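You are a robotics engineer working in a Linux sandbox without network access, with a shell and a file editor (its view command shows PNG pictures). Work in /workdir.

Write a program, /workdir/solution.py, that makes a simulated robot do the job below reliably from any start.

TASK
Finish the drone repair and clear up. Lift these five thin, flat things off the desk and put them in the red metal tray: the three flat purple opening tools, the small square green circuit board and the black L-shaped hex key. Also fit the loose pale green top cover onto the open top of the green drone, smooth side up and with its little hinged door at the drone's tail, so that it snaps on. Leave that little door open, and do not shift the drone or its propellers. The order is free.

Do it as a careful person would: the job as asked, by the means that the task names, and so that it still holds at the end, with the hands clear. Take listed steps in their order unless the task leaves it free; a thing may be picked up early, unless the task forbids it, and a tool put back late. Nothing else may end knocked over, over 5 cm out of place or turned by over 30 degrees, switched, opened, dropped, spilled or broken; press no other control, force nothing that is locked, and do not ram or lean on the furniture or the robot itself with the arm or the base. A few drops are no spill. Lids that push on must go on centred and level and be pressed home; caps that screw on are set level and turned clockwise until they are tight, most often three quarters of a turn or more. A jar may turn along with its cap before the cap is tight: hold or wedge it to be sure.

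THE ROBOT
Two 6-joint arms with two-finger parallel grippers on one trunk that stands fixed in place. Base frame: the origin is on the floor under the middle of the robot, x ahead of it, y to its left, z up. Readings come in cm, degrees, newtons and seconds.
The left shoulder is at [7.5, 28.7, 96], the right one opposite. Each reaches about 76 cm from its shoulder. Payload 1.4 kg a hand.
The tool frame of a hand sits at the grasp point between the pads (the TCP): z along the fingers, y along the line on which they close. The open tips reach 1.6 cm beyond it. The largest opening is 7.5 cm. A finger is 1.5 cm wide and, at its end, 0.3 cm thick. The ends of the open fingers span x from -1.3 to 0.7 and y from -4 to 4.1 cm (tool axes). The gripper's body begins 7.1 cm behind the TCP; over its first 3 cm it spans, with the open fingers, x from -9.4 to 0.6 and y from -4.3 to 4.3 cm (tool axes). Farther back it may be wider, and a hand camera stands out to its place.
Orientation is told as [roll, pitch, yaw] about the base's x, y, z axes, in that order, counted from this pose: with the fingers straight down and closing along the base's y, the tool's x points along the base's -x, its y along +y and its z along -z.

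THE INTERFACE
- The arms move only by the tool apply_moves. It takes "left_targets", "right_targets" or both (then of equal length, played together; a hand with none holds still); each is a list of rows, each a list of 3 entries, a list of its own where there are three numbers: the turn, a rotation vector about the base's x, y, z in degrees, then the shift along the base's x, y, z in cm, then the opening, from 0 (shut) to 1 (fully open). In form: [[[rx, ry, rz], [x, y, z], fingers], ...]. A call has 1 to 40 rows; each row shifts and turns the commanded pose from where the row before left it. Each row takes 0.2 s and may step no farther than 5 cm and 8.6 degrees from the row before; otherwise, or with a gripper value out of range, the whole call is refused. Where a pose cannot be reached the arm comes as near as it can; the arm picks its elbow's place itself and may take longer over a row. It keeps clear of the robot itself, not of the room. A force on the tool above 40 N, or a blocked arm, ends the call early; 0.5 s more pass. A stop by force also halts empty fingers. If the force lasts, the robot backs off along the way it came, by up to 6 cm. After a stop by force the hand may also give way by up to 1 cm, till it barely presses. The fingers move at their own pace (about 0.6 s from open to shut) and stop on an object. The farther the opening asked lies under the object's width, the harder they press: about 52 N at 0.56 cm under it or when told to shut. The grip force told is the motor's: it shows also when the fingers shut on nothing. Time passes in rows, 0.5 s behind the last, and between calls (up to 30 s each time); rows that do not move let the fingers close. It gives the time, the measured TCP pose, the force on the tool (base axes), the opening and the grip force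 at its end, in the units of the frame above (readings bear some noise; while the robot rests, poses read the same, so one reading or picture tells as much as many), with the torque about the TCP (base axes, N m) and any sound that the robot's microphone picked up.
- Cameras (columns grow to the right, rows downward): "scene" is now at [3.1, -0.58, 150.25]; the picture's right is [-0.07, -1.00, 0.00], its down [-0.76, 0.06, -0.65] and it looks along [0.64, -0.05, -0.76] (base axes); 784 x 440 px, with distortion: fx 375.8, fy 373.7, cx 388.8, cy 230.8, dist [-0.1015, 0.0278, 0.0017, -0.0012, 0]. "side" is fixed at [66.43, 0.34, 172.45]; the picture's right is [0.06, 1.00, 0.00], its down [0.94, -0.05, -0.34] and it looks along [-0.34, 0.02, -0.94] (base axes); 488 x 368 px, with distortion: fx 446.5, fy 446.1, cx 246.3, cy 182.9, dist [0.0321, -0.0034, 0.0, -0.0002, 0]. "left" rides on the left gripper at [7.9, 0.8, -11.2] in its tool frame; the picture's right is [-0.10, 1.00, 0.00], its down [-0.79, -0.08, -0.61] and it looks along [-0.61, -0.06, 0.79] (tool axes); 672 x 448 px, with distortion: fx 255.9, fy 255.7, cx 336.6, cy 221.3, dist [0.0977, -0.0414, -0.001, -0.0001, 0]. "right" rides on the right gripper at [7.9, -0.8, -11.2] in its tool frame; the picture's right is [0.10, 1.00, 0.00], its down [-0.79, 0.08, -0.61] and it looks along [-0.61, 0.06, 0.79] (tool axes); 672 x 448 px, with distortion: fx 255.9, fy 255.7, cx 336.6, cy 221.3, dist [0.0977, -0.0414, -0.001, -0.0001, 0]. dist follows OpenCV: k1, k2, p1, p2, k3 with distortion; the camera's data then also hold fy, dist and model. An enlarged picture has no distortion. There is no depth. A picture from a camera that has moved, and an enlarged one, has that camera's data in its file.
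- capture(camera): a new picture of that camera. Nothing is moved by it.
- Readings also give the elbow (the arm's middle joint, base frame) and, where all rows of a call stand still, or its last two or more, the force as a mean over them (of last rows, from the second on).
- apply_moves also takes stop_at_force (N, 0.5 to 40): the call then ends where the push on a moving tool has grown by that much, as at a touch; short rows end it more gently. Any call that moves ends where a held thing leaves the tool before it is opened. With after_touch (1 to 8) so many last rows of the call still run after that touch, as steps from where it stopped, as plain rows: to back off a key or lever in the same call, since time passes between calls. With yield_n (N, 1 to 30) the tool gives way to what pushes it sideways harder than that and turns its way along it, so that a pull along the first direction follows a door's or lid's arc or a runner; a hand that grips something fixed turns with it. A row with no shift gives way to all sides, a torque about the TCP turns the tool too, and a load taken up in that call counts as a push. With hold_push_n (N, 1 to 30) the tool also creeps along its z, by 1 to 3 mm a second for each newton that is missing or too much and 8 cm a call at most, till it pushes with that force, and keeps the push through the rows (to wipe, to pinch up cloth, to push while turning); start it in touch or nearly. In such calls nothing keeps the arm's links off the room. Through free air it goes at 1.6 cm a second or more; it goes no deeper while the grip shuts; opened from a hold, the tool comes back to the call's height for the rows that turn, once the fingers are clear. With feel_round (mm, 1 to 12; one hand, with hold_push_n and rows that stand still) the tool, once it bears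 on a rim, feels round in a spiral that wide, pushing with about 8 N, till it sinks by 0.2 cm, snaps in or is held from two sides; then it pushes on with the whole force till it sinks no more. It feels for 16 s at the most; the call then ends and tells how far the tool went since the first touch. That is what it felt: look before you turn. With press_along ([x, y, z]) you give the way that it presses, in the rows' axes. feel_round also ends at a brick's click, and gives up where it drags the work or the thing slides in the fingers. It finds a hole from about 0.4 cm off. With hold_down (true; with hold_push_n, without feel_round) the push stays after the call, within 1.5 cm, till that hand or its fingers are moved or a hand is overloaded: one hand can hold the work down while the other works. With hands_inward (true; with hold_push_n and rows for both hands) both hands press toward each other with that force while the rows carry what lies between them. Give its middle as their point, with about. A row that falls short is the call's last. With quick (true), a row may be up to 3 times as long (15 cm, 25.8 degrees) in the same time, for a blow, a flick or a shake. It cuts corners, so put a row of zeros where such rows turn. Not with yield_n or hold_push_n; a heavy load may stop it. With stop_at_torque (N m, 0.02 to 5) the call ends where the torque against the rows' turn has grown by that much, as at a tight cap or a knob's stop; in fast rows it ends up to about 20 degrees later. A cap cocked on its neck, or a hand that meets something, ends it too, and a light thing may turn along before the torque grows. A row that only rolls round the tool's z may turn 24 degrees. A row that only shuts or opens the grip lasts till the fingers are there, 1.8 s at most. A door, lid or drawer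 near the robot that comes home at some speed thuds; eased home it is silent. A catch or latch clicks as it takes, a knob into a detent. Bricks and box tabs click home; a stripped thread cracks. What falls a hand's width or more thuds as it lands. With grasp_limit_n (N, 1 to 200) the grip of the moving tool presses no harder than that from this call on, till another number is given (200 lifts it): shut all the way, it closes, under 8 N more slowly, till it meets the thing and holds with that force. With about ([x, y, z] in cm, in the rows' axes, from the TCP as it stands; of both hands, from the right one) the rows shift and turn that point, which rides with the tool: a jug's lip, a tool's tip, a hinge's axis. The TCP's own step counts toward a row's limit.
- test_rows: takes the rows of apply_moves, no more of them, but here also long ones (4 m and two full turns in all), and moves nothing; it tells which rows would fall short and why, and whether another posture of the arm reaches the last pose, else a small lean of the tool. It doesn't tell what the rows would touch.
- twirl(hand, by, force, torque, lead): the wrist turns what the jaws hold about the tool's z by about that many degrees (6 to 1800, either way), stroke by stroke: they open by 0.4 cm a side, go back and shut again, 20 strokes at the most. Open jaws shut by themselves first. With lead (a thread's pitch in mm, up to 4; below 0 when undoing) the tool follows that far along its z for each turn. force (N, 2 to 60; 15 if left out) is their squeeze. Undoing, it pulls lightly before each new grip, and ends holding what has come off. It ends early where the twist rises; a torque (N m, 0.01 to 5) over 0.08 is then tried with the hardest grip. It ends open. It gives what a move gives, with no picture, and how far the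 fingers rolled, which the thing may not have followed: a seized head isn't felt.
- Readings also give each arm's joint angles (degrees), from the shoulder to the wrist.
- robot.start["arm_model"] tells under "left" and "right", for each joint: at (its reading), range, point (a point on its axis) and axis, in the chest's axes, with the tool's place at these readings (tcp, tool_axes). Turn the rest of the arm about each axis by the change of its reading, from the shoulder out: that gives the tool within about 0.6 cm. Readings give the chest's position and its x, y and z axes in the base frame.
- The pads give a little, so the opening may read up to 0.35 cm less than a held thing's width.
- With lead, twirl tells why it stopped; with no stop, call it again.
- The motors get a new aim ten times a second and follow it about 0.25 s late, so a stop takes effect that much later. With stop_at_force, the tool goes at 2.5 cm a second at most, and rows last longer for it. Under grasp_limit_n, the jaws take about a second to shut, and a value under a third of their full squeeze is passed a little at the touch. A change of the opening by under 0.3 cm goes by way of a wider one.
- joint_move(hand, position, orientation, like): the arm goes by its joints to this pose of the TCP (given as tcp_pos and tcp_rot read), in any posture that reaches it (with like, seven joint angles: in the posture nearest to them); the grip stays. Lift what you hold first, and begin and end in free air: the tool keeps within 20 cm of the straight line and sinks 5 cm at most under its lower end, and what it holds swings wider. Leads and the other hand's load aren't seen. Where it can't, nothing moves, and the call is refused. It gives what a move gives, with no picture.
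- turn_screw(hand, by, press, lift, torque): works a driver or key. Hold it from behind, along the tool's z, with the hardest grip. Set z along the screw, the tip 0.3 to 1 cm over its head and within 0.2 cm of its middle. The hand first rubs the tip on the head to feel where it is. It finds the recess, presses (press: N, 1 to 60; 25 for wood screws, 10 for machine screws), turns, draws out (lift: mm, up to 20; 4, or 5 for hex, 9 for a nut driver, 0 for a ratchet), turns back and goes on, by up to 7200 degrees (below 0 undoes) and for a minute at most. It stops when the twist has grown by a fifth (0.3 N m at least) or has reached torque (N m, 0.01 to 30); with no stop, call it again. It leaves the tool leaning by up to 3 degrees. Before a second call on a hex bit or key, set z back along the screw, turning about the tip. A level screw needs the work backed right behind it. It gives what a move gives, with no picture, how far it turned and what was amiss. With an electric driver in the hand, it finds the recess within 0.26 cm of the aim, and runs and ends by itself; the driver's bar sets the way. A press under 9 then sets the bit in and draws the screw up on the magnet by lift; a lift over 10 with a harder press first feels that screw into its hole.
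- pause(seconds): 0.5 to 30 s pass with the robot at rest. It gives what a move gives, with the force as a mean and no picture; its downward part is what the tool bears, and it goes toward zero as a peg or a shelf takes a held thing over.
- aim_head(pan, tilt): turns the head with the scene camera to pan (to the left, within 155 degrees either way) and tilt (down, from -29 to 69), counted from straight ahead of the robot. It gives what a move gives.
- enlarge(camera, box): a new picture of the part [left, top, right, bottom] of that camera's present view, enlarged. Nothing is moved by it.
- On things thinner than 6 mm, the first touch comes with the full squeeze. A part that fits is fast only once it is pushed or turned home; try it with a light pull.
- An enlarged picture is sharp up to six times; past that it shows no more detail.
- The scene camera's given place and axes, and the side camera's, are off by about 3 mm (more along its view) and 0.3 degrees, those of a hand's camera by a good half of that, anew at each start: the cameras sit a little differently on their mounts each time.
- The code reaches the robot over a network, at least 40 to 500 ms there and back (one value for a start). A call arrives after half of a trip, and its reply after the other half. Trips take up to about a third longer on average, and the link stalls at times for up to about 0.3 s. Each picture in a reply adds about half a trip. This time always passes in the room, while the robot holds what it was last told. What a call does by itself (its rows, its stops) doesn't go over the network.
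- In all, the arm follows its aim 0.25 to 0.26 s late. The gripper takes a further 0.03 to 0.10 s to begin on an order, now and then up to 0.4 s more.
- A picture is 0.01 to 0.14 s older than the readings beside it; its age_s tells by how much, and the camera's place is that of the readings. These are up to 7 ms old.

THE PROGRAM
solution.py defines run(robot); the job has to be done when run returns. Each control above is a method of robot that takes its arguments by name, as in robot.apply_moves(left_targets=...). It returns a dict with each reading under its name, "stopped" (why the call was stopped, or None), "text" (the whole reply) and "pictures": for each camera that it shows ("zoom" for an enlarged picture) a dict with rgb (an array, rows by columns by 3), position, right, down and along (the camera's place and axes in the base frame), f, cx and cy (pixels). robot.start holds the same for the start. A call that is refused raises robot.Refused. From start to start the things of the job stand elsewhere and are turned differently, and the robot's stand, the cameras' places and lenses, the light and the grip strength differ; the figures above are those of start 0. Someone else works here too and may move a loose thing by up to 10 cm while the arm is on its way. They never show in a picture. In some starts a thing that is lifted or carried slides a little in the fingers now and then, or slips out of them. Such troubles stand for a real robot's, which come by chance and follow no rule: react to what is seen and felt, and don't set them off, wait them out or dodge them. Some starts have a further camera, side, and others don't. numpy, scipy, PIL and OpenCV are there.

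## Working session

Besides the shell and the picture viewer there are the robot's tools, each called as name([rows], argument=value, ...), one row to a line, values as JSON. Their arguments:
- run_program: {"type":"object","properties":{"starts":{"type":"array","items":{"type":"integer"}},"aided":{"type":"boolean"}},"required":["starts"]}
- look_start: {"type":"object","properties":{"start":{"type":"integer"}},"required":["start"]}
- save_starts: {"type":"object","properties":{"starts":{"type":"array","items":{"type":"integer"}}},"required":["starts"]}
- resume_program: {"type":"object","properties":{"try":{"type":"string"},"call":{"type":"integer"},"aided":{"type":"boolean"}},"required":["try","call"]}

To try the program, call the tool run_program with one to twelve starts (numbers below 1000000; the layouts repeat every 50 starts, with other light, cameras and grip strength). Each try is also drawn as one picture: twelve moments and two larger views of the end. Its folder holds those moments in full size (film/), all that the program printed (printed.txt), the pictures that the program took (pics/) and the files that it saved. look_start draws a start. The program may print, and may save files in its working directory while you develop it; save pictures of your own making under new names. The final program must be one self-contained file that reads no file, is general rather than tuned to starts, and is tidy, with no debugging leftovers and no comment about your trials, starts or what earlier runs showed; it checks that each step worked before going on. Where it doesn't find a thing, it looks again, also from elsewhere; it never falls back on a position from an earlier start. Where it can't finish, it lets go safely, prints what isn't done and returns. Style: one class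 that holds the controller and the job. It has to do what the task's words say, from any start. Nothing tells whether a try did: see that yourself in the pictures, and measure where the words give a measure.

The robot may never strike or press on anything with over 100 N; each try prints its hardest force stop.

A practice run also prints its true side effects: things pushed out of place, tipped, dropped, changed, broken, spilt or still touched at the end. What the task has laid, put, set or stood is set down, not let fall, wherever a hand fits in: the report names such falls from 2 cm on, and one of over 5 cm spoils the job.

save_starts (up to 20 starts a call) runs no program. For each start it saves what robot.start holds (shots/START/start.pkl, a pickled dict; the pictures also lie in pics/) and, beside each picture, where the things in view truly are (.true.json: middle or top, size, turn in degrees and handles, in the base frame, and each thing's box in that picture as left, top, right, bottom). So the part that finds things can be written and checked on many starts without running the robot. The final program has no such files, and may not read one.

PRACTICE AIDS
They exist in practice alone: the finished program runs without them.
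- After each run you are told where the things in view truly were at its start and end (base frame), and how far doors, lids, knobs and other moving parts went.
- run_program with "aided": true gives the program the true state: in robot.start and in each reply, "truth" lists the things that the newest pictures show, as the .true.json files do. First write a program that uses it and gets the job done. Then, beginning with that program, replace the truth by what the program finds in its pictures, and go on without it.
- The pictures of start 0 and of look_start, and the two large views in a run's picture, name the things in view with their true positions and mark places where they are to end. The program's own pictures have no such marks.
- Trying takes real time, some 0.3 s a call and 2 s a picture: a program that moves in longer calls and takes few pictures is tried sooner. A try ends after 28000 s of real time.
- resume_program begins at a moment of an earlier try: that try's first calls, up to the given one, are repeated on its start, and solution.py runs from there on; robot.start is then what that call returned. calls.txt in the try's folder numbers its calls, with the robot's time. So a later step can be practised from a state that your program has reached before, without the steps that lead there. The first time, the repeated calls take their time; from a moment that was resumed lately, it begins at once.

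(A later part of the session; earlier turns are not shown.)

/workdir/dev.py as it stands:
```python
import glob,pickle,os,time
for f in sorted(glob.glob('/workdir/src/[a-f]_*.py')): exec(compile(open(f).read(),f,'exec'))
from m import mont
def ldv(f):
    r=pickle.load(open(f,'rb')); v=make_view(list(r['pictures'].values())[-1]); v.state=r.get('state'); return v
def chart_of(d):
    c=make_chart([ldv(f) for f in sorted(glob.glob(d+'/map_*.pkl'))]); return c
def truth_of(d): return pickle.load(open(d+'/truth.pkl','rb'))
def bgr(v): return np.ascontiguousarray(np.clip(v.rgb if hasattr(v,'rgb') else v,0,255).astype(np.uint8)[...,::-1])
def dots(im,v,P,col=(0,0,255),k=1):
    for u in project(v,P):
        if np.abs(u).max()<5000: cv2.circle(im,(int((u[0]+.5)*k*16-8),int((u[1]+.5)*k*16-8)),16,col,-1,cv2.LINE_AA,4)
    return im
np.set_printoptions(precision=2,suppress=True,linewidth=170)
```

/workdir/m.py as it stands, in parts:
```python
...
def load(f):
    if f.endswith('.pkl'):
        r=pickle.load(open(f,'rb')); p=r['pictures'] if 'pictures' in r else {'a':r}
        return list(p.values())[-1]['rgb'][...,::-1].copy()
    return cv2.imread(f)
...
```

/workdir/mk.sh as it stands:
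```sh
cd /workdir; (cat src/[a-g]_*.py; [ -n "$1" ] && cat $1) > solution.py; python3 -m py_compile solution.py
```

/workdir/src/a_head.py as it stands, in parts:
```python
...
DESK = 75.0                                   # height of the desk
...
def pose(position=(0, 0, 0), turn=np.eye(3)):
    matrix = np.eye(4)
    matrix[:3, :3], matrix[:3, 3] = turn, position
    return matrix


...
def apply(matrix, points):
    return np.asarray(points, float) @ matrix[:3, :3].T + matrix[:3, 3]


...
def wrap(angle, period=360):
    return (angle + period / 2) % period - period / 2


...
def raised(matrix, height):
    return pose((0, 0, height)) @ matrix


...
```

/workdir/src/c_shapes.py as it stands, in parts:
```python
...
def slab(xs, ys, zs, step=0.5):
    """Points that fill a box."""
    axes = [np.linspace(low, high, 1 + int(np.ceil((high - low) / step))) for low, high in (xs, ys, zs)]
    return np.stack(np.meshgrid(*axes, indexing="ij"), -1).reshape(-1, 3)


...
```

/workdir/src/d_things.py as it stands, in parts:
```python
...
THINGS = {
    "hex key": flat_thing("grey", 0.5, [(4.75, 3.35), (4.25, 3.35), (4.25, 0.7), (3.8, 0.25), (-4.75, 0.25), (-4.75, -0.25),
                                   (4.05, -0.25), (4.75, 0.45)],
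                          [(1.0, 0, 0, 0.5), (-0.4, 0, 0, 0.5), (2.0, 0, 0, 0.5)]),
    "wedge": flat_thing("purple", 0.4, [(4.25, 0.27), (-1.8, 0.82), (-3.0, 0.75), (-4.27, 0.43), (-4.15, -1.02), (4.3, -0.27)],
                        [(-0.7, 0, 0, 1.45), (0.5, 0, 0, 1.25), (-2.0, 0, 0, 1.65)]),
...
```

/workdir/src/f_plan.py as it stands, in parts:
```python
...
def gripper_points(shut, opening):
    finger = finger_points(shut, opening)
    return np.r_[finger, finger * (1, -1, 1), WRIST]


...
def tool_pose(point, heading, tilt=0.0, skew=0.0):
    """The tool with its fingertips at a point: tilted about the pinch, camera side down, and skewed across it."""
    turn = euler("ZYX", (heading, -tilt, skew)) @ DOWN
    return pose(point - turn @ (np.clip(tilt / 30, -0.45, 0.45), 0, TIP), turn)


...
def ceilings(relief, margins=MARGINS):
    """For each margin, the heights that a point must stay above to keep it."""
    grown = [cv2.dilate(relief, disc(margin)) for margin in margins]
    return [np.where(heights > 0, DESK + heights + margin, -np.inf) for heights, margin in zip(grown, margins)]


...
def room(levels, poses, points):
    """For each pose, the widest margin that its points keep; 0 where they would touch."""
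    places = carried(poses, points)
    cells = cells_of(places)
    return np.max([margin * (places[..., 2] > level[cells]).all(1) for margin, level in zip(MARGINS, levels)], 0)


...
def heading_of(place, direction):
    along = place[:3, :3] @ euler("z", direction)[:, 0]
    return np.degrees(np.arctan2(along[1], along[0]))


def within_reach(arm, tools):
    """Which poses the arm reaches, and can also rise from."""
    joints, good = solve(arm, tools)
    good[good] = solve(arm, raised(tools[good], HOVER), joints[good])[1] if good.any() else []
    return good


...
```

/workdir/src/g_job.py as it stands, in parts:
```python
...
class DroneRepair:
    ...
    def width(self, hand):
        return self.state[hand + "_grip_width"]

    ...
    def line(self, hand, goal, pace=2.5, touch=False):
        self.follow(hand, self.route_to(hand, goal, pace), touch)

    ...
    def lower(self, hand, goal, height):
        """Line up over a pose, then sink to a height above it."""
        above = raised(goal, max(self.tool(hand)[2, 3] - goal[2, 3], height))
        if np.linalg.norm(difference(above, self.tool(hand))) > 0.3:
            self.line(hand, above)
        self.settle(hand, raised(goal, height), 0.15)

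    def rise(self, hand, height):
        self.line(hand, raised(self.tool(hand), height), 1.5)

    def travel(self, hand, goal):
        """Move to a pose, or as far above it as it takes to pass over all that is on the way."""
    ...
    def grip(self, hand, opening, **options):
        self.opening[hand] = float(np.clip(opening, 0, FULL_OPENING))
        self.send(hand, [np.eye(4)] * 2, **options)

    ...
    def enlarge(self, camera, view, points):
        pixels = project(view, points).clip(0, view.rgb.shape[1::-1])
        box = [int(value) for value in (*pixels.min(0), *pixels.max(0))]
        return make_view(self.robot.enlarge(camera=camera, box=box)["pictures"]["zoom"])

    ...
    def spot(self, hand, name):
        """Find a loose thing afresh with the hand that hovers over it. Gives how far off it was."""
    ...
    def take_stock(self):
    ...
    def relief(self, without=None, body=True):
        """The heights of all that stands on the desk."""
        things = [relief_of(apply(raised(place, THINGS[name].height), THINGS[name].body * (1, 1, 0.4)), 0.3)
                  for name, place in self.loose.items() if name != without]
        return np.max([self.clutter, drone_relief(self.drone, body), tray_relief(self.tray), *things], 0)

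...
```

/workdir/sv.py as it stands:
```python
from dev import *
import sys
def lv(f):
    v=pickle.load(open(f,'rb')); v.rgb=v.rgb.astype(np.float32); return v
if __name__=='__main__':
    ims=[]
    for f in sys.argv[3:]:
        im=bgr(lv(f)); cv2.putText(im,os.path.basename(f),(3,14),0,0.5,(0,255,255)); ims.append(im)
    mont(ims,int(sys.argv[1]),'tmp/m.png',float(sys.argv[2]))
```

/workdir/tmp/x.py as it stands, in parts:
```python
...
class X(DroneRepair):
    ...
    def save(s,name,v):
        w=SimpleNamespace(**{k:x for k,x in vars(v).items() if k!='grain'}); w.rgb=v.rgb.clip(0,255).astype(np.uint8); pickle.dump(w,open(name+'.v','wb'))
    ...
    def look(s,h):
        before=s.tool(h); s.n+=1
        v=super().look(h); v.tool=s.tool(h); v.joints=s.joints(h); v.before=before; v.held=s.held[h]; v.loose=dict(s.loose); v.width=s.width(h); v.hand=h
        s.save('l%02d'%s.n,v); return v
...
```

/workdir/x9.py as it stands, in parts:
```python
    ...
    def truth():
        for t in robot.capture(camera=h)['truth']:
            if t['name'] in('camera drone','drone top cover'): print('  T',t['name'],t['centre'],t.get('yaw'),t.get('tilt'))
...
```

run_program(starts=[8])

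```text
start 8: the program crashed; ended at 213 s after 115 calls; force stops 0; side effects: none; picture: runs/015_start8/film.png
truly, at the start (base frame, cm): hex key middle [38.6, -29.5, 75.2], turned -158.0 degrees; red battery tray top [49.1, -8.5, 75.2], turned -95.0 degrees; wide opening wedge middle [54.5, -24.1, 75.2], turned 155.0 degrees; pry tool middle [39.9, -9.2, 75.2], turned -2.0 degrees; steel case opener middle [43.8, -36.1, 75.2], turned 61.0 degrees; spare motor board middle [43.1, -44.9, 75.1], turned 11.0 degrees; camera drone middle [44.7, 9.9, 77.0], turned 162.0 degrees; front right second propeller blade middle [32.0, 8.5, 80.1], turned to -0.0 degrees (shut 0.0, open 360.0); front right first propeller blade middle [35.0, 5.6, 80.1], turned to -0.0 degrees (shut 0.0, open 360.0); front right motor middle [35.2, 8.1, 79.5], turned to 0.0 degrees (shut 0.0, open 360.0); front right drone arm middle [36.6, 8.2, 78.1], turned to 0.0 degrees (shut 0.0, open 100.0); drone camera middle [43.2, 3.6, 77.1], turned to 0.0 degrees (shut 0.0, open -85.0); rear right first propeller blade middle [37.5, 17.9, 78.0], turned to 0.0 degrees (shut 0.0, open 360.0); rear right second propeller blade middle [35.2, 21.6, 78.0], turned to -0.0 degrees (shut 0.0, open 360.0); front left second propeller blade middle [49.9, 5.4, 80.2], turned to 0.0 degrees (shut 0.0, open 360.0); rear right motor middle [38.4, 20.4, 77.4], turned to 0.0 degrees (shut 0.0, open 360.0)
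truly, at the end (base frame, cm): hex key middle [38.6, -29.5, 75.2], turned -158.0 degrees; red battery tray top [49.1, -8.5, 75.2], turned -95.0 degrees; wide opening wedge middle [56.1, -23.4, 75.2], turned 153.0 degrees; pry tool middle [39.9, -9.2, 75.2], turned -2.0 degrees; steel case opener middle [43.8, -36.1, 75.2], turned 61.0 degrees; spare motor board middle [43.1, -44.9, 75.1], turned 11.0 degrees; camera drone middle [44.7, 9.9, 77.0], turned 162.0 degrees; microfibre cloth middle [68.5, -25.7, 75.3]; right key middle [63.0, -12.4, 77.0], slid to -0.0 (shut 0.0, open 0.3); down key middle [63.0, -10.5, 77.0], slid to -0.0 (shut 0.0, open 0.3); tweezers leg middle [69.5, -15.7, 75.4], turned to -0.0 degrees (shut 0.0, open 4.0); red battery tray middle [49.1, -8.5, 76.7], turned -95.0 degrees; up key middle [64.9, -10.5, 77.0], slid to -0.0 (shut 0.0, open 0.3); left key middle [63.0, -8.6, 77.0], slid to -0.0 (shut 0.0, open 0.3); tweezers middle [68.5, -16.1, 75.4], turned 90.0 degrees; end key middle [68.7, -10.5, 77.0], slid to -0.0 (shut 0.0, open 0.3)
truly, parts that move: front right second propeller blade turns from 0 (shut) to 360 (open) degrees: -0 at the start, -0 to -0 on the way, -0 at the end; front right first propeller blade turns from 0 (shut) to 360 (open) degrees: -0 at the start, -0 to -0 on the way, -0 at the end; front right motor turns from 0 (shut) to 360 (open) degrees: 0 at the start, 0 to 0 on the way, 0 at the end; front right drone arm turns from 0 (shut) to 100 (open) degrees: 0 at the start, 0 to 0 on the way, 0 at the end; drone camera turns from 0 (shut) to -85 (open) degrees: 0 at the start, 0 to 0 on the way, 0 at the end; rear right first propeller blade turns from 0 (shut) to 360 (open) degrees: 0 at the start, 0 to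 0 on the way, 0 at the end; rear right second propeller blade turns from 0 (shut) to 360 (open) degrees: -0 at the start, -0 to -0 on the way, -0 at the end; front left second propeller blade turns from 0 (shut) to 360 (open) degrees: 0 at the start, 0 to 0 on the way, 0 at the end
wedge x -0.7 tilt 0 depth 0.7 F 25 | z -0.15 -> -0.21 Fz 0.2 5.6 w 1.51 1.51 25.6 held
wedge x -0.7 tilt 0 depth 1.5 F 25 | z -0.13 -> -0.17 Fz 0.6 4.8 w 1.49 1.49 26.2 held
wedge x -0.7 tilt 10 depth 1.5 F 25 | z -0.09 -> -0.02 Fz -0.5 7.0 w 1.31 0.02 0.0 LOST
wedge x -0.7 tilt 0 depth 1.5 F 10 | z -0.14 -> -0.13 Fz -1.0 6.4 w 1.56 1.56 9.8 held
wedge x 1.0 tilt 0 depth 1.5 F 25 | z -0.16 -> -0.15 Fz -0.8 5.7 w 1.19 1.19 21.2 held
Traceback (most recent call last):
  File "solution.py", line 1225, in run
    for a in [(-0.7,0,0.7,25),(-0.7,0,1.5,25),(-0.7,10,1.5,25),(-0.7,0,1.5,10),(1.0,0,1.5,25),(1.0,10,0.7,25),(1.0,20,1.5,25)]: trial('wedge',*a)
                                                                                                                                ~~~~~^^^^^^^^^^^^
  File "solution.py", line 1219, in trial
    s.grip(h,0,grasp_limit_n=force); s.look(h); z1=s.tool(h)[2,3]-g[2,3]; w1=s.width(h); ok='held'
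    ~~~~~~^^^^^^^^^^^^^^^^^^^^^^^^^
  File "solution.py", line 899, in grip
    self.send(hand, [np.eye(4)] * 2, **options)
    ~~~~~~~~~^^^^^^^^^^^^^^^^^^^^^^^^^^^^^^^^^^
  File "solution.py", line 1204, in send
    try: super().send(h,*a,**k)
         ~~~~~~~~~~~~^^^^^^^^^^
  File "solution.py", line 837, in send
    raise RuntimeError(f"the {hand} arm stopped: {self.state['stopped']}")
RuntimeError: the right arm stopped: stopped in row 1 (right hand): the held thing left the tool; the commanded pose is now the measured one
```

```bash
cd /workdir && cat > x10.py <<'E'
def run(robot):
    s=X(robot); s.take_stock(); h='right'
    def trial(name,x,tilt,force,skew=0,depth=0.9):
        th=THINGS[name]; w=th.pinches[0][3]
        def G():
            P=s.loose[name]; hd=wrap(heading_of(P,0)-20,180)+20
            return tool_pose(np.r_[apply(P,(x,0,0))[:2],DESK],hd,tilt,skew)
        if room(ceilings(s.relief(name)),[G()],gripper_points(w,w+1.6))[0]<0.45 or not within_reach(s.arms[h],G()[None])[0]: return 'skip'
        s.opening[h]=7.5; s.travel(h,raised(G(),3)); s.spot(h,name)
        s.grip(h,w+1.6); s.lower(h,G(),1.0); g=G()
        s.line(h,raised(g,-depth),0.5,touch=True); ok='held'; w1=None
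        try:
            s.grip(h,0,grasp_limit_n=force); w1=s.width(h); s.rise(h,1.5)
        except RuntimeError: ok='LOST'
        r='t%d s%d F%d w %s %s %s'%(tilt,skew,force,w1,s.width(h),ok)
        if ok=='held': s.line(h,raised(g,0.1),0.5)
        s.grip(h,w+1.6); s.rise(h,3); return r
    first=abs(s.tray[1,3]+8.5)<2
    for n in (('wedge','board') if first else ('pry tool','case opener','hex key')):
        print(n,'; '.join(trial(n,THINGS[n].pinches[0][0],*a) for a in [(0,25),(0,12),(5,25),(10,25),(10,10),(10,6),(20,25),(20,10),(-10,25),(-10,10),(0,25,2 if n=='board' else 5),(0,10,2 if n=='board' else 5)]))
E
cat xdbg.py x10.py > tmp/x.py; sh mk.sh tmp/x.py
```

```text
(no output)
```

run_program(starts=[8,2])

```text
start 8: the program ran to its end; ended at 296 s after 151 calls; force stops 0; side effects: none; picture: runs/016_start8/film.png
truly, at the start (base frame, cm): hex key middle [38.6, -29.5, 75.2], turned -158.0 degrees; red battery tray top [49.1, -8.5, 75.2], turned -95.0 degrees; wide opening wedge middle [54.5, -24.1, 75.2], turned 155.0 degrees; pry tool middle [39.9, -9.2, 75.2], turned -2.0 degrees; steel case opener middle [43.8, -36.1, 75.2], turned 61.0 degrees; spare motor board middle [43.1, -44.9, 75.1], turned 11.0 degrees; camera drone middle [44.7, 9.9, 77.0], turned 162.0 degrees; front right second propeller blade middle [32.0, 8.5, 80.1], turned to -0.0 degrees (shut 0.0, open 360.0); front right first propeller blade middle [35.0, 5.6, 80.1], turned to -0.0 degrees (shut 0.0, open 360.0); front right motor middle [35.2, 8.1, 79.5], turned to 0.0 degrees (shut 0.0, open 360.0); front right drone arm middle [36.6, 8.2, 78.1], turned to 0.0 degrees (shut 0.0, open 100.0); drone camera middle [43.2, 3.6, 77.1], turned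 to 0.0 degrees (shut 0.0, open -85.0); rear right first propeller blade middle [37.5, 17.9, 78.0], turned to 0.0 degrees (shut 0.0, open 360.0); rear right second propeller blade middle [35.2, 21.6, 78.0], turned to -0.0 degrees (shut 0.0, open 360.0); front left second propeller blade middle [49.9, 5.4, 80.2], turned to 0.0 degrees (shut 0.0, open 360.0); rear right motor middle [38.4, 20.4, 77.4], turned to 0.0 degrees (shut 0.0, open 360.0)
truly, at the end (base frame, cm): hex key middle [38.6, -29.5, 75.2], turned -158.0 degrees; red battery tray top [49.1, -8.5, 75.2], turned -95.0 degrees; wide opening wedge middle [58.3, -24.6, 75.2], turned 162.0 degrees; pry tool middle [39.9, -9.2, 75.2], turned -2.0 degrees; steel case opener middle [43.8, -36.1, 75.2], turned 61.0 degrees; spare motor board middle [43.7, -44.5, 75.1], turned 10.0 degrees; camera drone middle [44.7, 9.9, 77.0], turned 162.0 degrees; desk lamp button middle [67.5, -46.2, 77.1], slid to -0.0 (shut 0.0, open 0.2); desk lamp middle [71.5, -49.0, 95.0], turned 90.0 degrees; microfibre cloth middle [68.5, -25.7, 75.3]; red battery tray middle [49.1, -8.5, 76.7], turned -95.0 degrees; rear right second propeller blade middle [35.2, 21.6, 78.0], turned to -0.0 degrees (shut 0.0, open 360.0); right key middle [63.0, -12.4, 77.0], slid to -0.0 (shut 0.0, open 0.3); battery door middle [47.1, 32.3, 76.5], turned to 0.0 degrees (shut 75.0, open 0.0); tweezers leg middle [69.5, -15.7, 75.4], turned to -0.0 degrees (shut 0.0, open 4.0); down key middle [63.0, -10.5, 77.0], slid to -0.0 (shut 0.0, open 0.3)
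truly, parts that move: front right second propeller blade turns from 0 (shut) to 360 (open) degrees: -0 at the start, -0 to -0 on the way, -0 at the end; front right first propeller blade turns from 0 (shut) to 360 (open) degrees: -0 at the start, -0 to -0 on the way, -0 at the end; front right motor turns from 0 (shut) to 360 (open) degrees: 0 at the start, 0 to 0 on the way, 0 at the end; front right drone arm turns from 0 (shut) to 100 (open) degrees: 0 at the start, 0 to 0 on the way, 0 at the end; drone camera turns from 0 (shut) to -85 (open) degrees: 0 at the start, 0 to 0 on the way, 0 at the end; rear right first propeller blade turns from 0 (shut) to 360 (open) degrees: 0 at the start, 0 to 0 on the way, 0 at the end; rear right second propeller blade turns from 0 (shut) to 360 (open) degrees: -0 at the start, -0 to -0 on the way, -0 at the end; front left second propeller blade turns from 0 (shut) to 360 (open) degrees: 0 at the start, 0 to 0 on the way, 0 at the end
wedge t0 s0 F25 w 1.54 1.54 held; t0 s0 F12 w 1.57 1.57 held; t5 s0 F25 w None 0.02 LOST; t10 s0 F25 w None 0.0 LOST; t10 s0 F10 w 1.41 0.0 LOST; t10 s0 F6 w 1.44 0.05 LOST; t20 s0 F25 w 1.38 1.38 held; t20 s0 F10 w 1.4 1.4 held; skip; skip; skip; skip
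board skip; skip; skip; skip; skip; skip; skip; skip; t-10 s0 F25 w 4.29 4.29 held; t-10 s0 F10 w 4.3 4.3 held; t0 s2 F25 w 4.32 4.32 held; t0 s2 F10 w 4.32 4.32 held

start 2: the program ran to its end; ended at 653 s after 381 calls; force stops 0; side effects: none; picture: runs/016_start2/film.png
truly, at the start (base frame, cm): hex key middle [41.0, -18.2, 75.2], turned 153.0 degrees; red battery tray top [50.3, -1.5, 75.2], turned -89.0 degrees; wide opening wedge middle [47.6, -10.4, 75.2], turned 95.0 degrees; pry tool middle [54.6, -27.9, 75.2], turned 162.0 degrees; steel case opener middle [51.1, -15.6, 75.2], turned -112.0 degrees; spare motor board middle [48.0, -41.0, 75.1], turned -29.0 degrees; camera drone middle [41.5, 13.5, 77.0], turned -96.0 degrees; rear right second propeller blade middle [32.0, 1.8, 78.0], turned to -0.0 degrees (shut 0.0, open 360.0); rear right motor middle [32.5, 5.1, 77.4], turned to 0.0 degrees (shut 0.0, open 360.0); rear right first propeller blade middle [35.2, 4.7, 78.0], turned to 0.0 degrees (shut 0.0, open 360.0); rear right drone arm middle [33.9, 7.0, 76.5], turned to 0.0 degrees (shut 0.0, open 100.0); chipped propeller blade middle [32.2, 20.5, 78.1], turned to -0.0 degrees (shut 0.0, open 360.0); rear left first propeller blade middle [34.2, 20.5, 78.0], turned to 0.0 degrees (shut 0.0, open 360.0); front right motor middle [45.2, 4.5, 79.5], turned to 0.0 degrees (shut 0.0, open 360.0); front right second propeller blade middle [45.5, 1.3, 80.1], turned to -0.0 degrees (shut 0.0, open 360.0); front right drone arm middle [44.8, 5.9, 78.1], turned to 0.0 degrees (shut 0.0, open 100.0)
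truly, at the end (base frame, cm): hex key middle [40.5, -18.6, 75.2], turned 139.0 degrees; red battery tray top [50.3, -1.5, 75.2], turned -89.0 degrees; wide opening wedge middle [47.6, -10.4, 75.2], turned 95.0 degrees; pry tool middle [57.2, -28.3, 75.2], turned 157.0 degrees; steel case opener middle [51.5, -14.8, 75.2], turned -118.0 degrees; spare motor board middle [48.0, -41.0, 75.1], turned -29.0 degrees; camera drone middle [41.5, 13.5, 77.0], turned -96.0 degrees; red battery tray middle [50.3, -1.5, 76.7], turned -89.0 degrees; front right second propeller blade middle [45.5, 1.3, 80.1], turned to -0.0 degrees (shut 0.0, open 360.0); rear right second propeller blade middle [32.0, 1.8, 78.0], turned to -0.0 degrees (shut 0.0, open 360.0); front right motor middle [45.2, 4.5, 79.5], turned to 0.0 degrees (shut 0.0, open 360.0); rear right first propeller blade middle [35.2, 4.7, 78.0], turned to 0.0 degrees (shut 0.0, open 360.0); front right first propeller blade middle [47.8, 4.8, 80.1], turned to -0.0 degrees (shut 0.0, open 360.0); front right drone arm middle [44.8, 5.9, 78.1], turned to 0.0 degrees (shut 0.0, open 100.0); rear right motor middle [32.5, 5.1, 77.4], turned to 0.0 degrees (shut 0.0, open 360.0); right key middle [63.0, -7.4, 77.0], slid to -0.0 (shut 0.0, open 0.3)
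truly, parts that move: rear right second propeller blade turns from 0 (shut) to 360 (open) degrees: -0 at the start, -0 to -0 on the way, -0 at the end; rear right motor turns from 0 (shut) to 360 (open) degrees: 0 at the start, 0 to 0 on the way, 0 at the end; rear right first propeller blade turns from 0 (shut) to 360 (open) degrees: 0 at the start, 0 to 0 on the way, 0 at the end; rear right drone arm turns from 0 (shut) to 100 (open) degrees: 0 at the start, 0 to 0 on the way, 0 at the end; chipped propeller blade turns from 0 (shut) to 360 (open) degrees: -0 at the start, -0 to -0 on the way, -0 at the end; rear left first propeller blade turns from 0 (shut) to 360 (open) degrees: 0 at the start, 0 to 0 on the way, 0 at the end; front right motor turns from 0 (shut) to 360 (open) degrees: 0 at the start, 0 to 0 on the way, 0 at the end; front right second propeller blade turns from 0 (shut) to 360 (open) degrees: -0 at the start, -0 to -0 on the way, -0 at the end
pry tool t0 s0 F25 w 0.78 0.78 held; t0 s0 F12 w 0.8 0.8 held; t5 s0 F25 w 0.76 0.76 held; t10 s0 F25 w 0.75 0.75 held; t10 s0 F10 w 0.76 0.76 held; t10 s0 F6 w 0.77 0.77 held; t20 s0 F25 w 0.77 0.76 held; t20 s0 F10 w 0.77 0.77 held; skip; skip; skip; skip
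case opener t0 s0 F25 w 2.07 2.07 held; t0 s0 F12 w 2.06 2.06 held; t5 s0 F25 w 2.05 2.05 held; t10 s0 F25 w 2.06 2.06 held; t10 s0 F10 w 2.07 2.07 held; t10 s0 F6 w 2.12 2.12 held; t20 s0 F25 w 2.04 2.04 held; t20 s0 F10 w 2.1 2.1 held; skip; skip; t0 s5 F25 w 2.07 2.07 held; t0 s5 F10 w 2.1 2.1 held
hex key t0 s0 F25 w 0.51 0.51 held; t0 s0 F12 w 0.54 0.54 held; t5 s0 F25 w 0.5 0.5 held; t10 s0 F25 w 0.51 0.51 held; t10 s0 F10 w 0.52 0.52 held; t10 s0 F6 w 0.52 0.52 held; t20 s0 F25 w 0.52 0.52 held; t20 s0 F10 w 0.54 0.54 held; t-10 s0 F25 w 0.52 0.52 held; t-10 s0 F10 w 0.52 0.47 held; t0 s5 F25 w 0.47 0.47 held; t0 s5 F10 w 0.52 0.52 held
```

```bash
cd /workdir && cat > x10.py <<'E'
def run(robot):
    s=X(robot); s.take_stock(); h='right'; name='wedge'
    def trial(x,tilt,force,skew=0,flip=0,depth=0.9):
        w=1.35-0.16*x
        def G():
            P=s.loose[name]; hd=wrap(heading_of(P,0)-20,180)+20+flip
            return tool_pose(np.r_[apply(P,(x,0,0))[:2],DESK],hd,tilt,skew)
        if room(ceilings(s.relief(name)),[G()],gripper_points(w,w+1.6))[0]<0.45 or not within_reach(s.arms[h],G()[None])[0]: return 'skip'
        s.opening[h]=5; s.travel(h,raised(G(),2.5)); s.spot(h,name)
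        s.grip(h,w+1.6); s.lower(h,G(),1.0); g=G()
        s.line(h,raised(g,-depth),0.5,touch=True); ok='held'; w1=0
        try:
            s.grip(h,0,grasp_limit_n=force); w1=s.width(h); s.rise(h,1.5)
        except RuntimeError: ok='LOST'
        r='t%d %.2f %s'%(tilt,w1,ok)
        if ok=='held': s.line(h,raised(g,0.1),0.5)
        s.grip(h,w+1.6); s.rise(h,2.5); return r
    first=s.tray[0,3]>55
    P=s.loose[name]
    for k,(hd,t) in enumerate([(heading_of(P,0)+90,35),(heading_of(P,0),35)]):
        G=tool_pose(P[:3,3]+(0,0,1.5),wrap(hd-20,180)+20,t)@pose((-3,0,0)); G[2,3]=DESK+3.5
        s.travel(h,G); v=s.look(h); z=s.enlarge(h,v,apply(P,slab((-5,5),(-2,2),(0,.5)))); s.save('zoom%d'%k,z)
    for x in ((-2.8,-0.7,1.5) if first else (-1.8,0.4,2.6)):
        print(x,'; '.join(trial(x,*a) for a in [(0,25),(3,25),(-3,25),(8,25),(20,25),(-10,25),(0,50),(0,25,3)]))
E
cat xdbg.py x10.py > tmp/x.py; sh mk.sh tmp/x.py
```

```text
(no output)
```

run_program(starts=[6,11])

```text
start 6: the program ran to its end; ended at 268 s after 182 calls; force stops 0; side effects: none; picture: runs/017_start6/film.png
truly, at the start (base frame, cm): hex key middle [44.2, -21.0, 75.2], turned -107.0 degrees; red battery tray top [53.8, 3.7, 75.2], turned -84.0 degrees; wide opening wedge middle [44.8, -9.9, 75.2], turned -2.0 degrees; pry tool middle [56.9, -19.0, 75.2], turned 83.0 degrees; steel case opener middle [61.7, -7.3, 75.2], turned 0.0 degrees; spare motor board middle [51.4, -11.4, 75.1], turned -157.0 degrees; camera drone middle [52.3, 18.7, 77.0], turned 145.0 degrees; front right second propeller blade middle [39.7, 21.0, 80.1], turned to -0.0 degrees (shut 0.0, open 360.0); front right first propeller blade middle [41.7, 17.3, 80.1], turned to -0.0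 degrees (shut 0.0, open 360.0); front right motor middle [42.6, 19.7, 79.5], turned to 0.0 degrees (shut 0.0, open 360.0); front right drone arm middle [44.1, 19.4, 78.1], turned to 0.0 degrees (shut 0.0, open 100.0); drone camera middle [49.1, 13.1, 77.1], turned to 0.0 degrees (shut 0.0, open -85.0); rear right first propeller blade middle [47.6, 28.4, 78.0], turned to 0.0 degrees (shut 0.0, open 360.0); rear right second propeller blade middle [46.5, 32.6, 78.0], turned to -0.0 degrees (shut 0.0, open 360.0); front left second propeller blade middle [56.0, 12.9, 80.2], turned to 0.0 degrees (shut 0.0, open 360.0); rear right motor middle [49.2, 30.6, 77.4], turned to 0.0 degrees (shut 0.0, open 360.0)
truly, at the end (base frame, cm): hex key middle [44.2, -21.0, 75.2], turned -107.0 degrees; red battery tray top [53.8, 3.7, 75.2], turned -84.0 degrees; wide opening wedge middle [47.3, -10.6, 75.2], turned -16.0 degrees; pry tool middle [56.9, -19.0, 75.2], turned 83.0 degrees; steel case opener middle [61.7, -7.3, 75.2], turned 0.0 degrees; spare motor board middle [51.4, -11.4, 75.1], turned -157.0 degrees; camera drone middle [52.3, 18.7, 77.0], turned 145.0 degrees; red battery tray middle [53.8, 3.7, 76.7], turned -84.0 degrees; front left motor middle [57.5, 10.3, 79.5], turned to -0.0 degrees (shut 0.0, open 360.0); right key middle [68.0, -2.4, 77.0], slid to -0.0 (shut 0.0, open 0.3); down key middle [68.0, -0.5, 77.0], slid to -0.0 (shut 0.0, open 0.3); front left drone arm middle [56.6, 11.4, 78.1], turned to 0.0 degrees (shut 0.0, open 100.0); drone camera middle [49.1, 13.1, 77.1], turned to 0.0 degrees (shut 0.0, open -85.0); left key middle [68.0, 1.4, 77.0], slid to -0.0 (shut 0.0, open 0.3); front left first propeller blade middle [56.7, 12.3, 80.0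], turned to 0.0 degrees (shut 0.0, open 360.0); front left second propeller blade middle [56.0, 12.9, 80.2], turned to 0.0 degrees (shut 0.0, open 360.0)
truly, parts that move: front right second propeller blade turns from 0 (shut) to 360 (open) degrees: -0 at the start, -0 to -0 on the way, -0 at the end; front right first propeller blade turns from 0 (shut) to 360 (open) degrees: -0 at the start, -0 to -0 on the way, -0 at the end; front right motor turns from 0 (shut) to 360 (open) degrees: 0 at the start, 0 to 0 on the way, 0 at the end; front right drone arm turns from 0 (shut) to 100 (open) degrees: 0 at the start, 0 to 0 on the way, 0 at the end; drone camera turns from 0 (shut) to -85 (open) degrees: 0 at the start, 0 to 0 on the way, 0 at the end; rear right first propeller blade turns from 0 (shut) to 360 (open) degrees: 0 at the start, 0 to 0 on the way, 0 at the end; rear right second propeller blade turns from 0 (shut) to 360 (open) degrees: -0 at the start, -0 to -0 on the way, -0 at the end; front left second propeller blade turns from 0 (shut) to 360 (open) degrees: 0 at the start, 0 to 0 on the way, 0 at the end
-1.8 t0 1.61 held; t3 1.60 held; t-3 1.59 held; t8 1.60 held; t20 1.63 held; t-10 1.59 held; t0 1.61 held; t0 1.65 held
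0.4 skip; skip; skip; skip; skip; skip; skip; skip
2.6 t0 1.00 held; t3 1.01 held; t-3 0.97 held; t8 0.94 held; t20 0.92 held; skip; skip; skip

start 11: the program crashed; ended at 96 s after 53 calls; force stops 0; side effects: none; picture: runs/017_start11/film.png
truly, at the start (base frame, cm): hex key middle [46.6, -29.1, 75.2], turned -172.0 degrees; red battery tray top [52.9, -7.7, 75.2], turned -64.0 degrees; wide opening wedge middle [51.9, -17.3, 75.2], turned 86.0 degrees; pry tool middle [60.7, -20.9, 75.2], turned -71.0 degrees; steel case opener middle [60.9, -27.6, 75.2], turned 154.0 degrees; spare motor board middle [50.7, -33.9, 75.1], turned 91.0 degrees; camera drone middle [47.7, 8.3, 77.0], turned -101.0 degrees; rear right motor middle [38.1, 0.6, 77.4], turned to 0.0 degrees (shut 0.0, open 360.0); rear right second propeller blade middle [37.4, -2.6, 78.0], turned to -0.0 degrees (shut 0.0, open 360.0); rear right first propeller blade middle [40.8, 0.1, 78.0], turned to 0.0 degrees (shut 0.0, open 360.0); rear right drone arm middle [39.7, 2.5, 76.5], turned to 0.0 degrees (shut 0.0, open 100.0); chipped propeller blade middle [39.0, 16.0, 78.1], turned to -0.0 degrees (shut 0.0, open 360.0); rear left first propeller blade middle [41.0, 15.9, 78.0], turned to 0.0 degrees (shut 0.0, open 360.0); rear left motor middle [40.6, 18.6, 77.4], turned to 0.0 degrees (shut 0.0, open 360.0); rear left drone arm middle [41.6, 16.5, 76.5], turned to 0.0 degrees (shut 0.0, open 100.0); front right motor middle [50.7, -1.0, 79.5], turned to 0.0 degrees (shut 0.0, open 360.0)
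truly, at the end (base frame, cm): hex key middle [46.6, -29.1, 75.2], turned -172.0 degrees; red battery tray top [52.9, -7.7, 75.2], turned -64.0 degrees; wide opening wedge middle [51.7, -18.3, 75.2], turned 123.0 degrees; pry tool middle [60.7, -20.9, 75.2], turned -71.0 degrees; steel case opener middle [60.9, -27.6, 75.2], turned 154.0 degrees; spare motor board middle [50.7, -33.9, 75.1], turned 91.0 degrees; camera drone middle [47.7, 8.3, 77.0], turned -101.0 degrees; red battery tray middle [52.9, -7.7, 76.7], turned -64.0 degrees; front right second propeller blade middle [50.8, -4.1, 80.1], turned to -0.0 degrees (shut 0.0, open 360.0); right key middle [68.0, -12.4, 77.0], slid to -0.0 (shut 0.0, open 0.3); down key middle [68.0, -10.5, 77.0], slid to -0.0 (shut 0.0, open 0.3); front right motor middle [50.7, -1.0, 79.5], turned to 0.0 degrees (shut 0.0, open 360.0); front right first propeller blade middle [53.3, -0.8, 80.1], turned to -0.0 degrees (shut 0.0, open 360.0); left key middle [68.0, -8.6, 77.0], slid to -0.0 (shut 0.0, open 0.3); front right drone arm middle [50.4, 0.5, 78.1], turned to 0.0 degrees (shut 0.0, open 100.0); up key middle [69.9, -10.5, 77.0], slid to -0.0 (shut 0.0, open 0.3)
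truly, parts that move: rear right motor turns from 0 (shut) to 360 (open) degrees: 0 at the start, 0 to 0 on the way, 0 at the end; rear right second propeller blade turns from 0 (shut) to 360 (open) degrees: -0 at the start, -0 to -0 on the way, -0 at the end; rear right first propeller blade turns from 0 (shut) to 360 (open) degrees: 0 at the start, 0 to 0 on the way, 0 at the end; rear right drone arm turns from 0 (shut) to 100 (open) degrees: 0 at the start, 0 to 0 on the way, 0 at the end; chipped propeller blade turns from 0 (shut) to 360 (open) degrees: -0 at the start, -0 to -0 on the way, -0 at the end; rear left first propeller blade turns from 0 (shut) to 360 (open) degrees: 0 at the start, 0 to 0 on the way, 0 at the end; rear left motor turns from 0 (shut) to 360 (open) degrees: 0 at the start, 0 to 0 on the way, 0 at the end; rear left drone arm turns from 0 (shut) to 100 (open) degrees: 0 at the start, 0 to 0 on the way, 0 at the end
Traceback (most recent call last):
  File "solution.py", line 1232, in run
    print(x,'; '.join(trial(x,*a) for a in [(0,25),(3,25),(-3,25),(8,25),(20,25),(-10,25),(0,50),(0,25,3)]))
            ~~~~~~~~~^^^^^^^^^^^^^^^^^^^^^^^^^^^^^^^^^^^^^^^^^^^^^^^^^^^^^^^^^^^^^^^^^^^^^^^^^^^^^^^^^^^^^^
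  File "solution.py", line 1232, in <genexpr>
    print(x,'; '.join(trial(x,*a) for a in [(0,25),(3,25),(-3,25),(8,25),(20,25),(-10,25),(0,50),(0,25,3)]))
                      ~~~~~^^^^^^
  File "solution.py", line 1224, in trial
    if ok=='held': s.line(h,raised(g,0.1),0.5)
                   ~~~~~~^^^^^^^^^^^^^^^^^^^^^
  File "solution.py", line 858, in line
    self.follow(hand, self.route_to(hand, goal, pace), touch)
    ~~~~~~~~~~~^^^^^^^^^^^^^^^^^^^^^^^^^^^^^^^^^^^^^^^^^^^^^^
  File "solution.py", line 848, in follow
    self.send(hand, forward(self.models[hand], np.array(commands))[0])
    ~~~~~~~~~^^^^^^^^^^^^^^^^^^^^^^^^^^^^^^^^^^^^^^^^^^^^^^^^^^^^^^^^^
  File "solution.py", line 1204, in send
    try: super().send(h,*a,**k)
         ~~~~~~~~~~~~^^^^^^^^^^
  File "solution.py", line 837, in send
    raise RuntimeError(f"the {hand} arm stopped: {self.state['stopped']}")
RuntimeError: the right arm stopped: stopped in row 3 (right hand): the held thing left the tool; the commanded pose is now the measured one
```

```bash
cd /workdir && cat runs/017_start11/log.txt | tail -12; python3 sv.py 2 0.9 runs/017_start6/zoom*.v runs/017_start11/zoom*.v
```

```text
   5 L00 drone 1.00 [48.06 7.78 75.00 | -0.0 -0.1 -8.0]
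   5 L00 tray 0.91 [53.22 -8.26 75.02 | -0.2 -0.2 26.2]
   5 L00 stock hex key 0.84 [46.67 -28.23 75.00 | 0.0 0.0 -172.3]
   5 L00 stock wedge 0.97 [52.12 -17.74 75.00 | 0.0 0.0 171.6]
   5 L00 stock pry tool 0.95 [61.02 -21.45 75.00 | 0.0 0.0 23.8]
   5 L00 stock case opener 0.98 [61.24 -28.28 75.00 | 0.0 0.0 -117.5]
   5 L00 stock board 0.99 [50.90 -34.50 75.00 | 0.0 0.0 0.0]
   5 L00 stock cover 0.92 [52.42 24.67 75.00 | -0.0 -0.1 -87.7]
  45 L03 spot wedge 0.97 [52.17 -17.77 75.00 | 0.0 0.0 171.6]
  65 L04 spot wedge 0.96 [51.88 -17.97 75.00 | 0.0 0.0 169.6]
  84 L05 spot wedge 0.96 [51.71 -17.88 75.00 | 0.0 0.0 166.4]
  96 L05 EVENT None stopped in row 3 (right hand): the held thing left the tool; the commanded pose is now the measured one 53.95 -18.48 76.06 h-14 t20 s0
```

View /workdir/tmp/m.png

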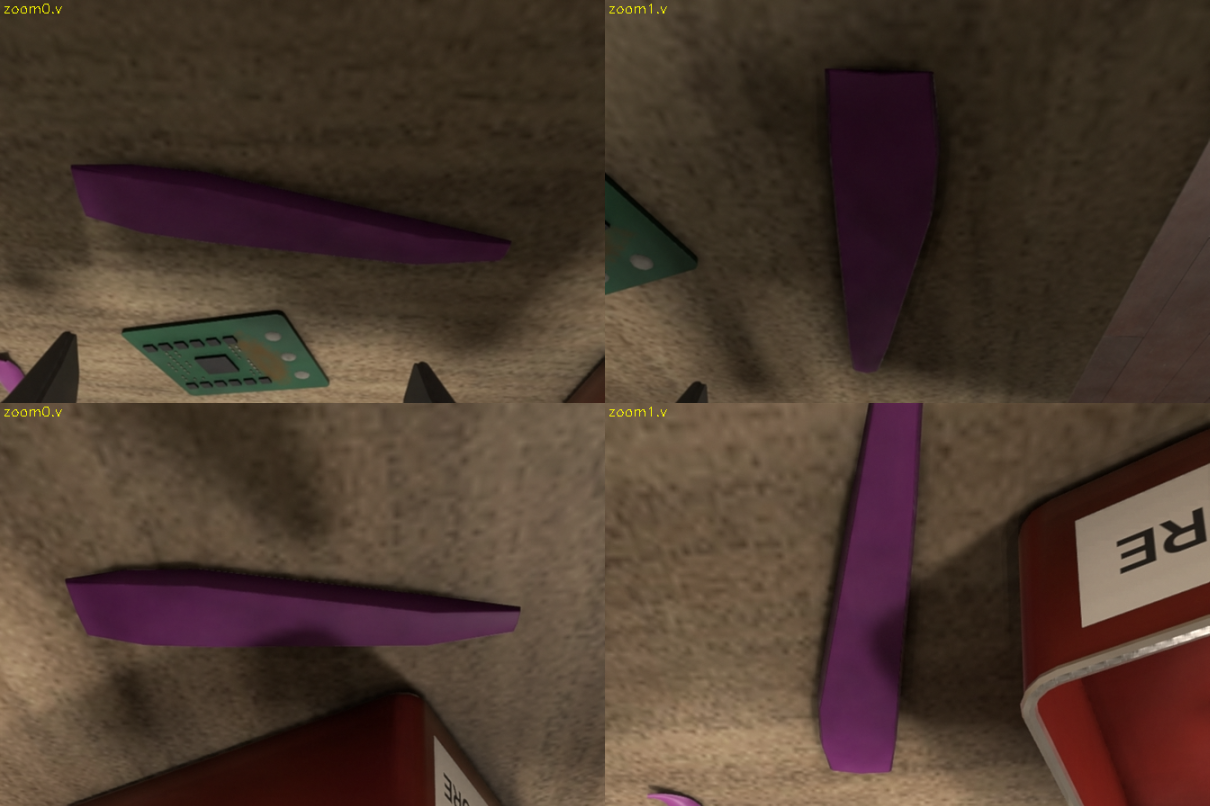

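```bash
cd /workdir && python3 - <<'E'
s=open('x10.py').read()
a=s.index("        try:\n"); b=s.index("        s.grip(h,w+1.6); s.rise(h,2.5)")
s=s[:a]+'''        try:
            s.grip(h,0,grasp_limit_n=force); w1=s.width(h); s.rise(h,1.2); robot.pause(seconds=15); s.line(h,raised(g,0.2),0.5)
        except RuntimeError: ok='LOST'
        r='t%d F%d %.2f %.2f %s'%(tilt,force,w1,s.width(h),ok)
'''+s[b:]
a=s.index("    first=")
s=s[:a]+'''    first=s.tray[0,3]>51
    for x in ((-2.9,-1.8) if first else (-2.5,0.5)):
        print(x,'; '.join(trial(x,*a) for a in [(0,25),(4,25),(-4,25),(10,25),(20,25),(10,12),(20,12),(30,20)]))
'''
s=s.replace("return tool_pose(np.r_[apply(P,(x,0,0))[:2],DESK],hd,tilt,skew)","return tool_pose(np.r_[apply(P,(x,0,0))[:2],DESK],hd,tilt,skew)").replace("<0.45 or","<0.25 or")
open('x10.py','w').write(s)
E
cat xdbg.py x10.py > tmp/x.py; sh mk.sh tmp/x.py; for i in 0 1 2 3 4 5 6 7 8 9 10 11; do python3 -c "
import pickle
t=pickle.load(open('/workdir/runs/006_start$i/truth.pkl','rb'));w=t['wide opening wedge'];print($i,w['centre'],w['yaw'],t['red battery tray']['centre'],end=' | ')"; done
```

```text
0 [43.7, -11.0, 75.2] 90.0 [42.5, -1.9, 76.7] | 1 [38.7, -6.0, 75.2] 90.0 [41.5, 2.1, 76.7] | Traceback (most recent call last):
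  File "<string>", line 3, in <module>
    t=pickle.load(open('/workdir/runs/006_start2/truth.pkl','rb'));w=t['wide opening wedge'];print(2,w['centre'],w['yaw'],t['red battery tray']['centre'],end=' | ')
                                                                                                                          ~~~~~~~~~~~~~~~~~~~~~^^^^^^^^^^
KeyError: 'centre'
Traceback (most recent call last):
  File "<string>", line 3, in <module>
    t=pickle.load(open('/workdir/runs/006_start3/truth.pkl','rb'));w=t['wide opening wedge'];print(3,w['centre'],w['yaw'],t['red battery tray']['centre'],end=' | ')
                                                                                                                          ~~~~~~~~~~~~~~~~~~~~~^^^^^^^^^^
KeyError: 'centre'
Traceback (most recent call last):
  File "<string>", line 3, in <module>
    t=pickle.load(open('/workdir/runs/006_start4/truth.pkl','rb'));w=t['wide opening wedge'];print(4,w['centre'],w['yaw'],t['red battery tray']['centre'],end=' | ')
                                                                                                                          ~~~~~~~~~~~~~~~~~~~~~^^^^^^^^^^
KeyError: 'centre'
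Traceback (most recent call last):
  File "<string>", line 3, in <module>
    t=pickle.load(open('/workdir/runs/006_start5/truth.pkl','rb'));w=t['wide opening wedge'];print(5,w['centre'],w['yaw'],t['red battery tray']['centre'],end=' | ')
                                                                                                                          ~~~~~~~~~~~~~~~~~~~~~^^^^^^^^^^
KeyError: 'centre'
Traceback (most recent call last):
  File "<string>", line 3, in <module>
    t=pickle.load(open('/workdir/runs/006_start6/truth.pkl','rb'));w=t['wide opening wedge'];print(6,w['centre'],w['yaw'],t['red battery tray']['centre'],end=' | ')
                                                                                                                          ~~~~~~~~~~~~~~~~~~~~~^^^^^^^^^^
KeyError: 'centre'
Traceback (most recent call last):
  File "<string>", line 3, in <module>
    t=pickle.load(open('/workdir/runs/006_start7/truth.pkl','rb'));w=t['wide opening wedge'];print(7,w['centre'],w['yaw'],t['red battery tray']['centre'],end=' | ')
                                                                                                                          ~~~~~~~~~~~~~~~~~~~~~^^^^^^^^^^
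KeyError: 'centre'
Traceback (most recent call last):
  File "<string>", line 3, in <module>
    t=pickle.load(open('/workdir/runs/006_start8/truth.pkl','rb'));w=t['wide opening wedge'];print(8,w['centre'],w['yaw'],t['red battery tray']['centre'],end=' | ')
                                                                                                                          ~~~~~~~~~~~~~~~~~~~~~^^^^^^^^^^
KeyError: 'centre'
Traceback (most recent call last):
  File "<string>", line 3, in <module>
    t=pickle.load(open('/workdir/runs/006_start9/truth.pkl','rb'));w=t['wide opening wedge'];print(9,w['centre'],w['yaw'],t['red battery tray']['centre'],end=' | ')
                                                                                                                          ~~~~~~~~~~~~~~~~~~~~~^^^^^^^^^^
KeyError: 'centre'
Traceback (most recent call last):
  File "<string>", line 3, in <module>
    t=pickle.load(open('/workdir/runs/006_start10/truth.pkl','rb'));w=t['wide opening wedge'];print(10,w['centre'],w['yaw'],t['red battery tray']['centre'],end=' | ')
                                                                                                                            ~~~~~~~~~~~~~~~~~~~~~^^^^^^^^^^
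KeyError: 'centre'
Traceback (most recent call last):
  File "<string>", line 3, in <module>
    t=pickle.load(open('/workdir/runs/006_start11/truth.pkl','rb'));w=t['wide opening wedge'];print(11,w['centre'],w['yaw'],t['red battery tray']['centre'],end=' | ')
                                                                                                                            ~~~~~~~~~~~~~~~~~~~~~^^^^^^^^^^
KeyError: 'centre'
```

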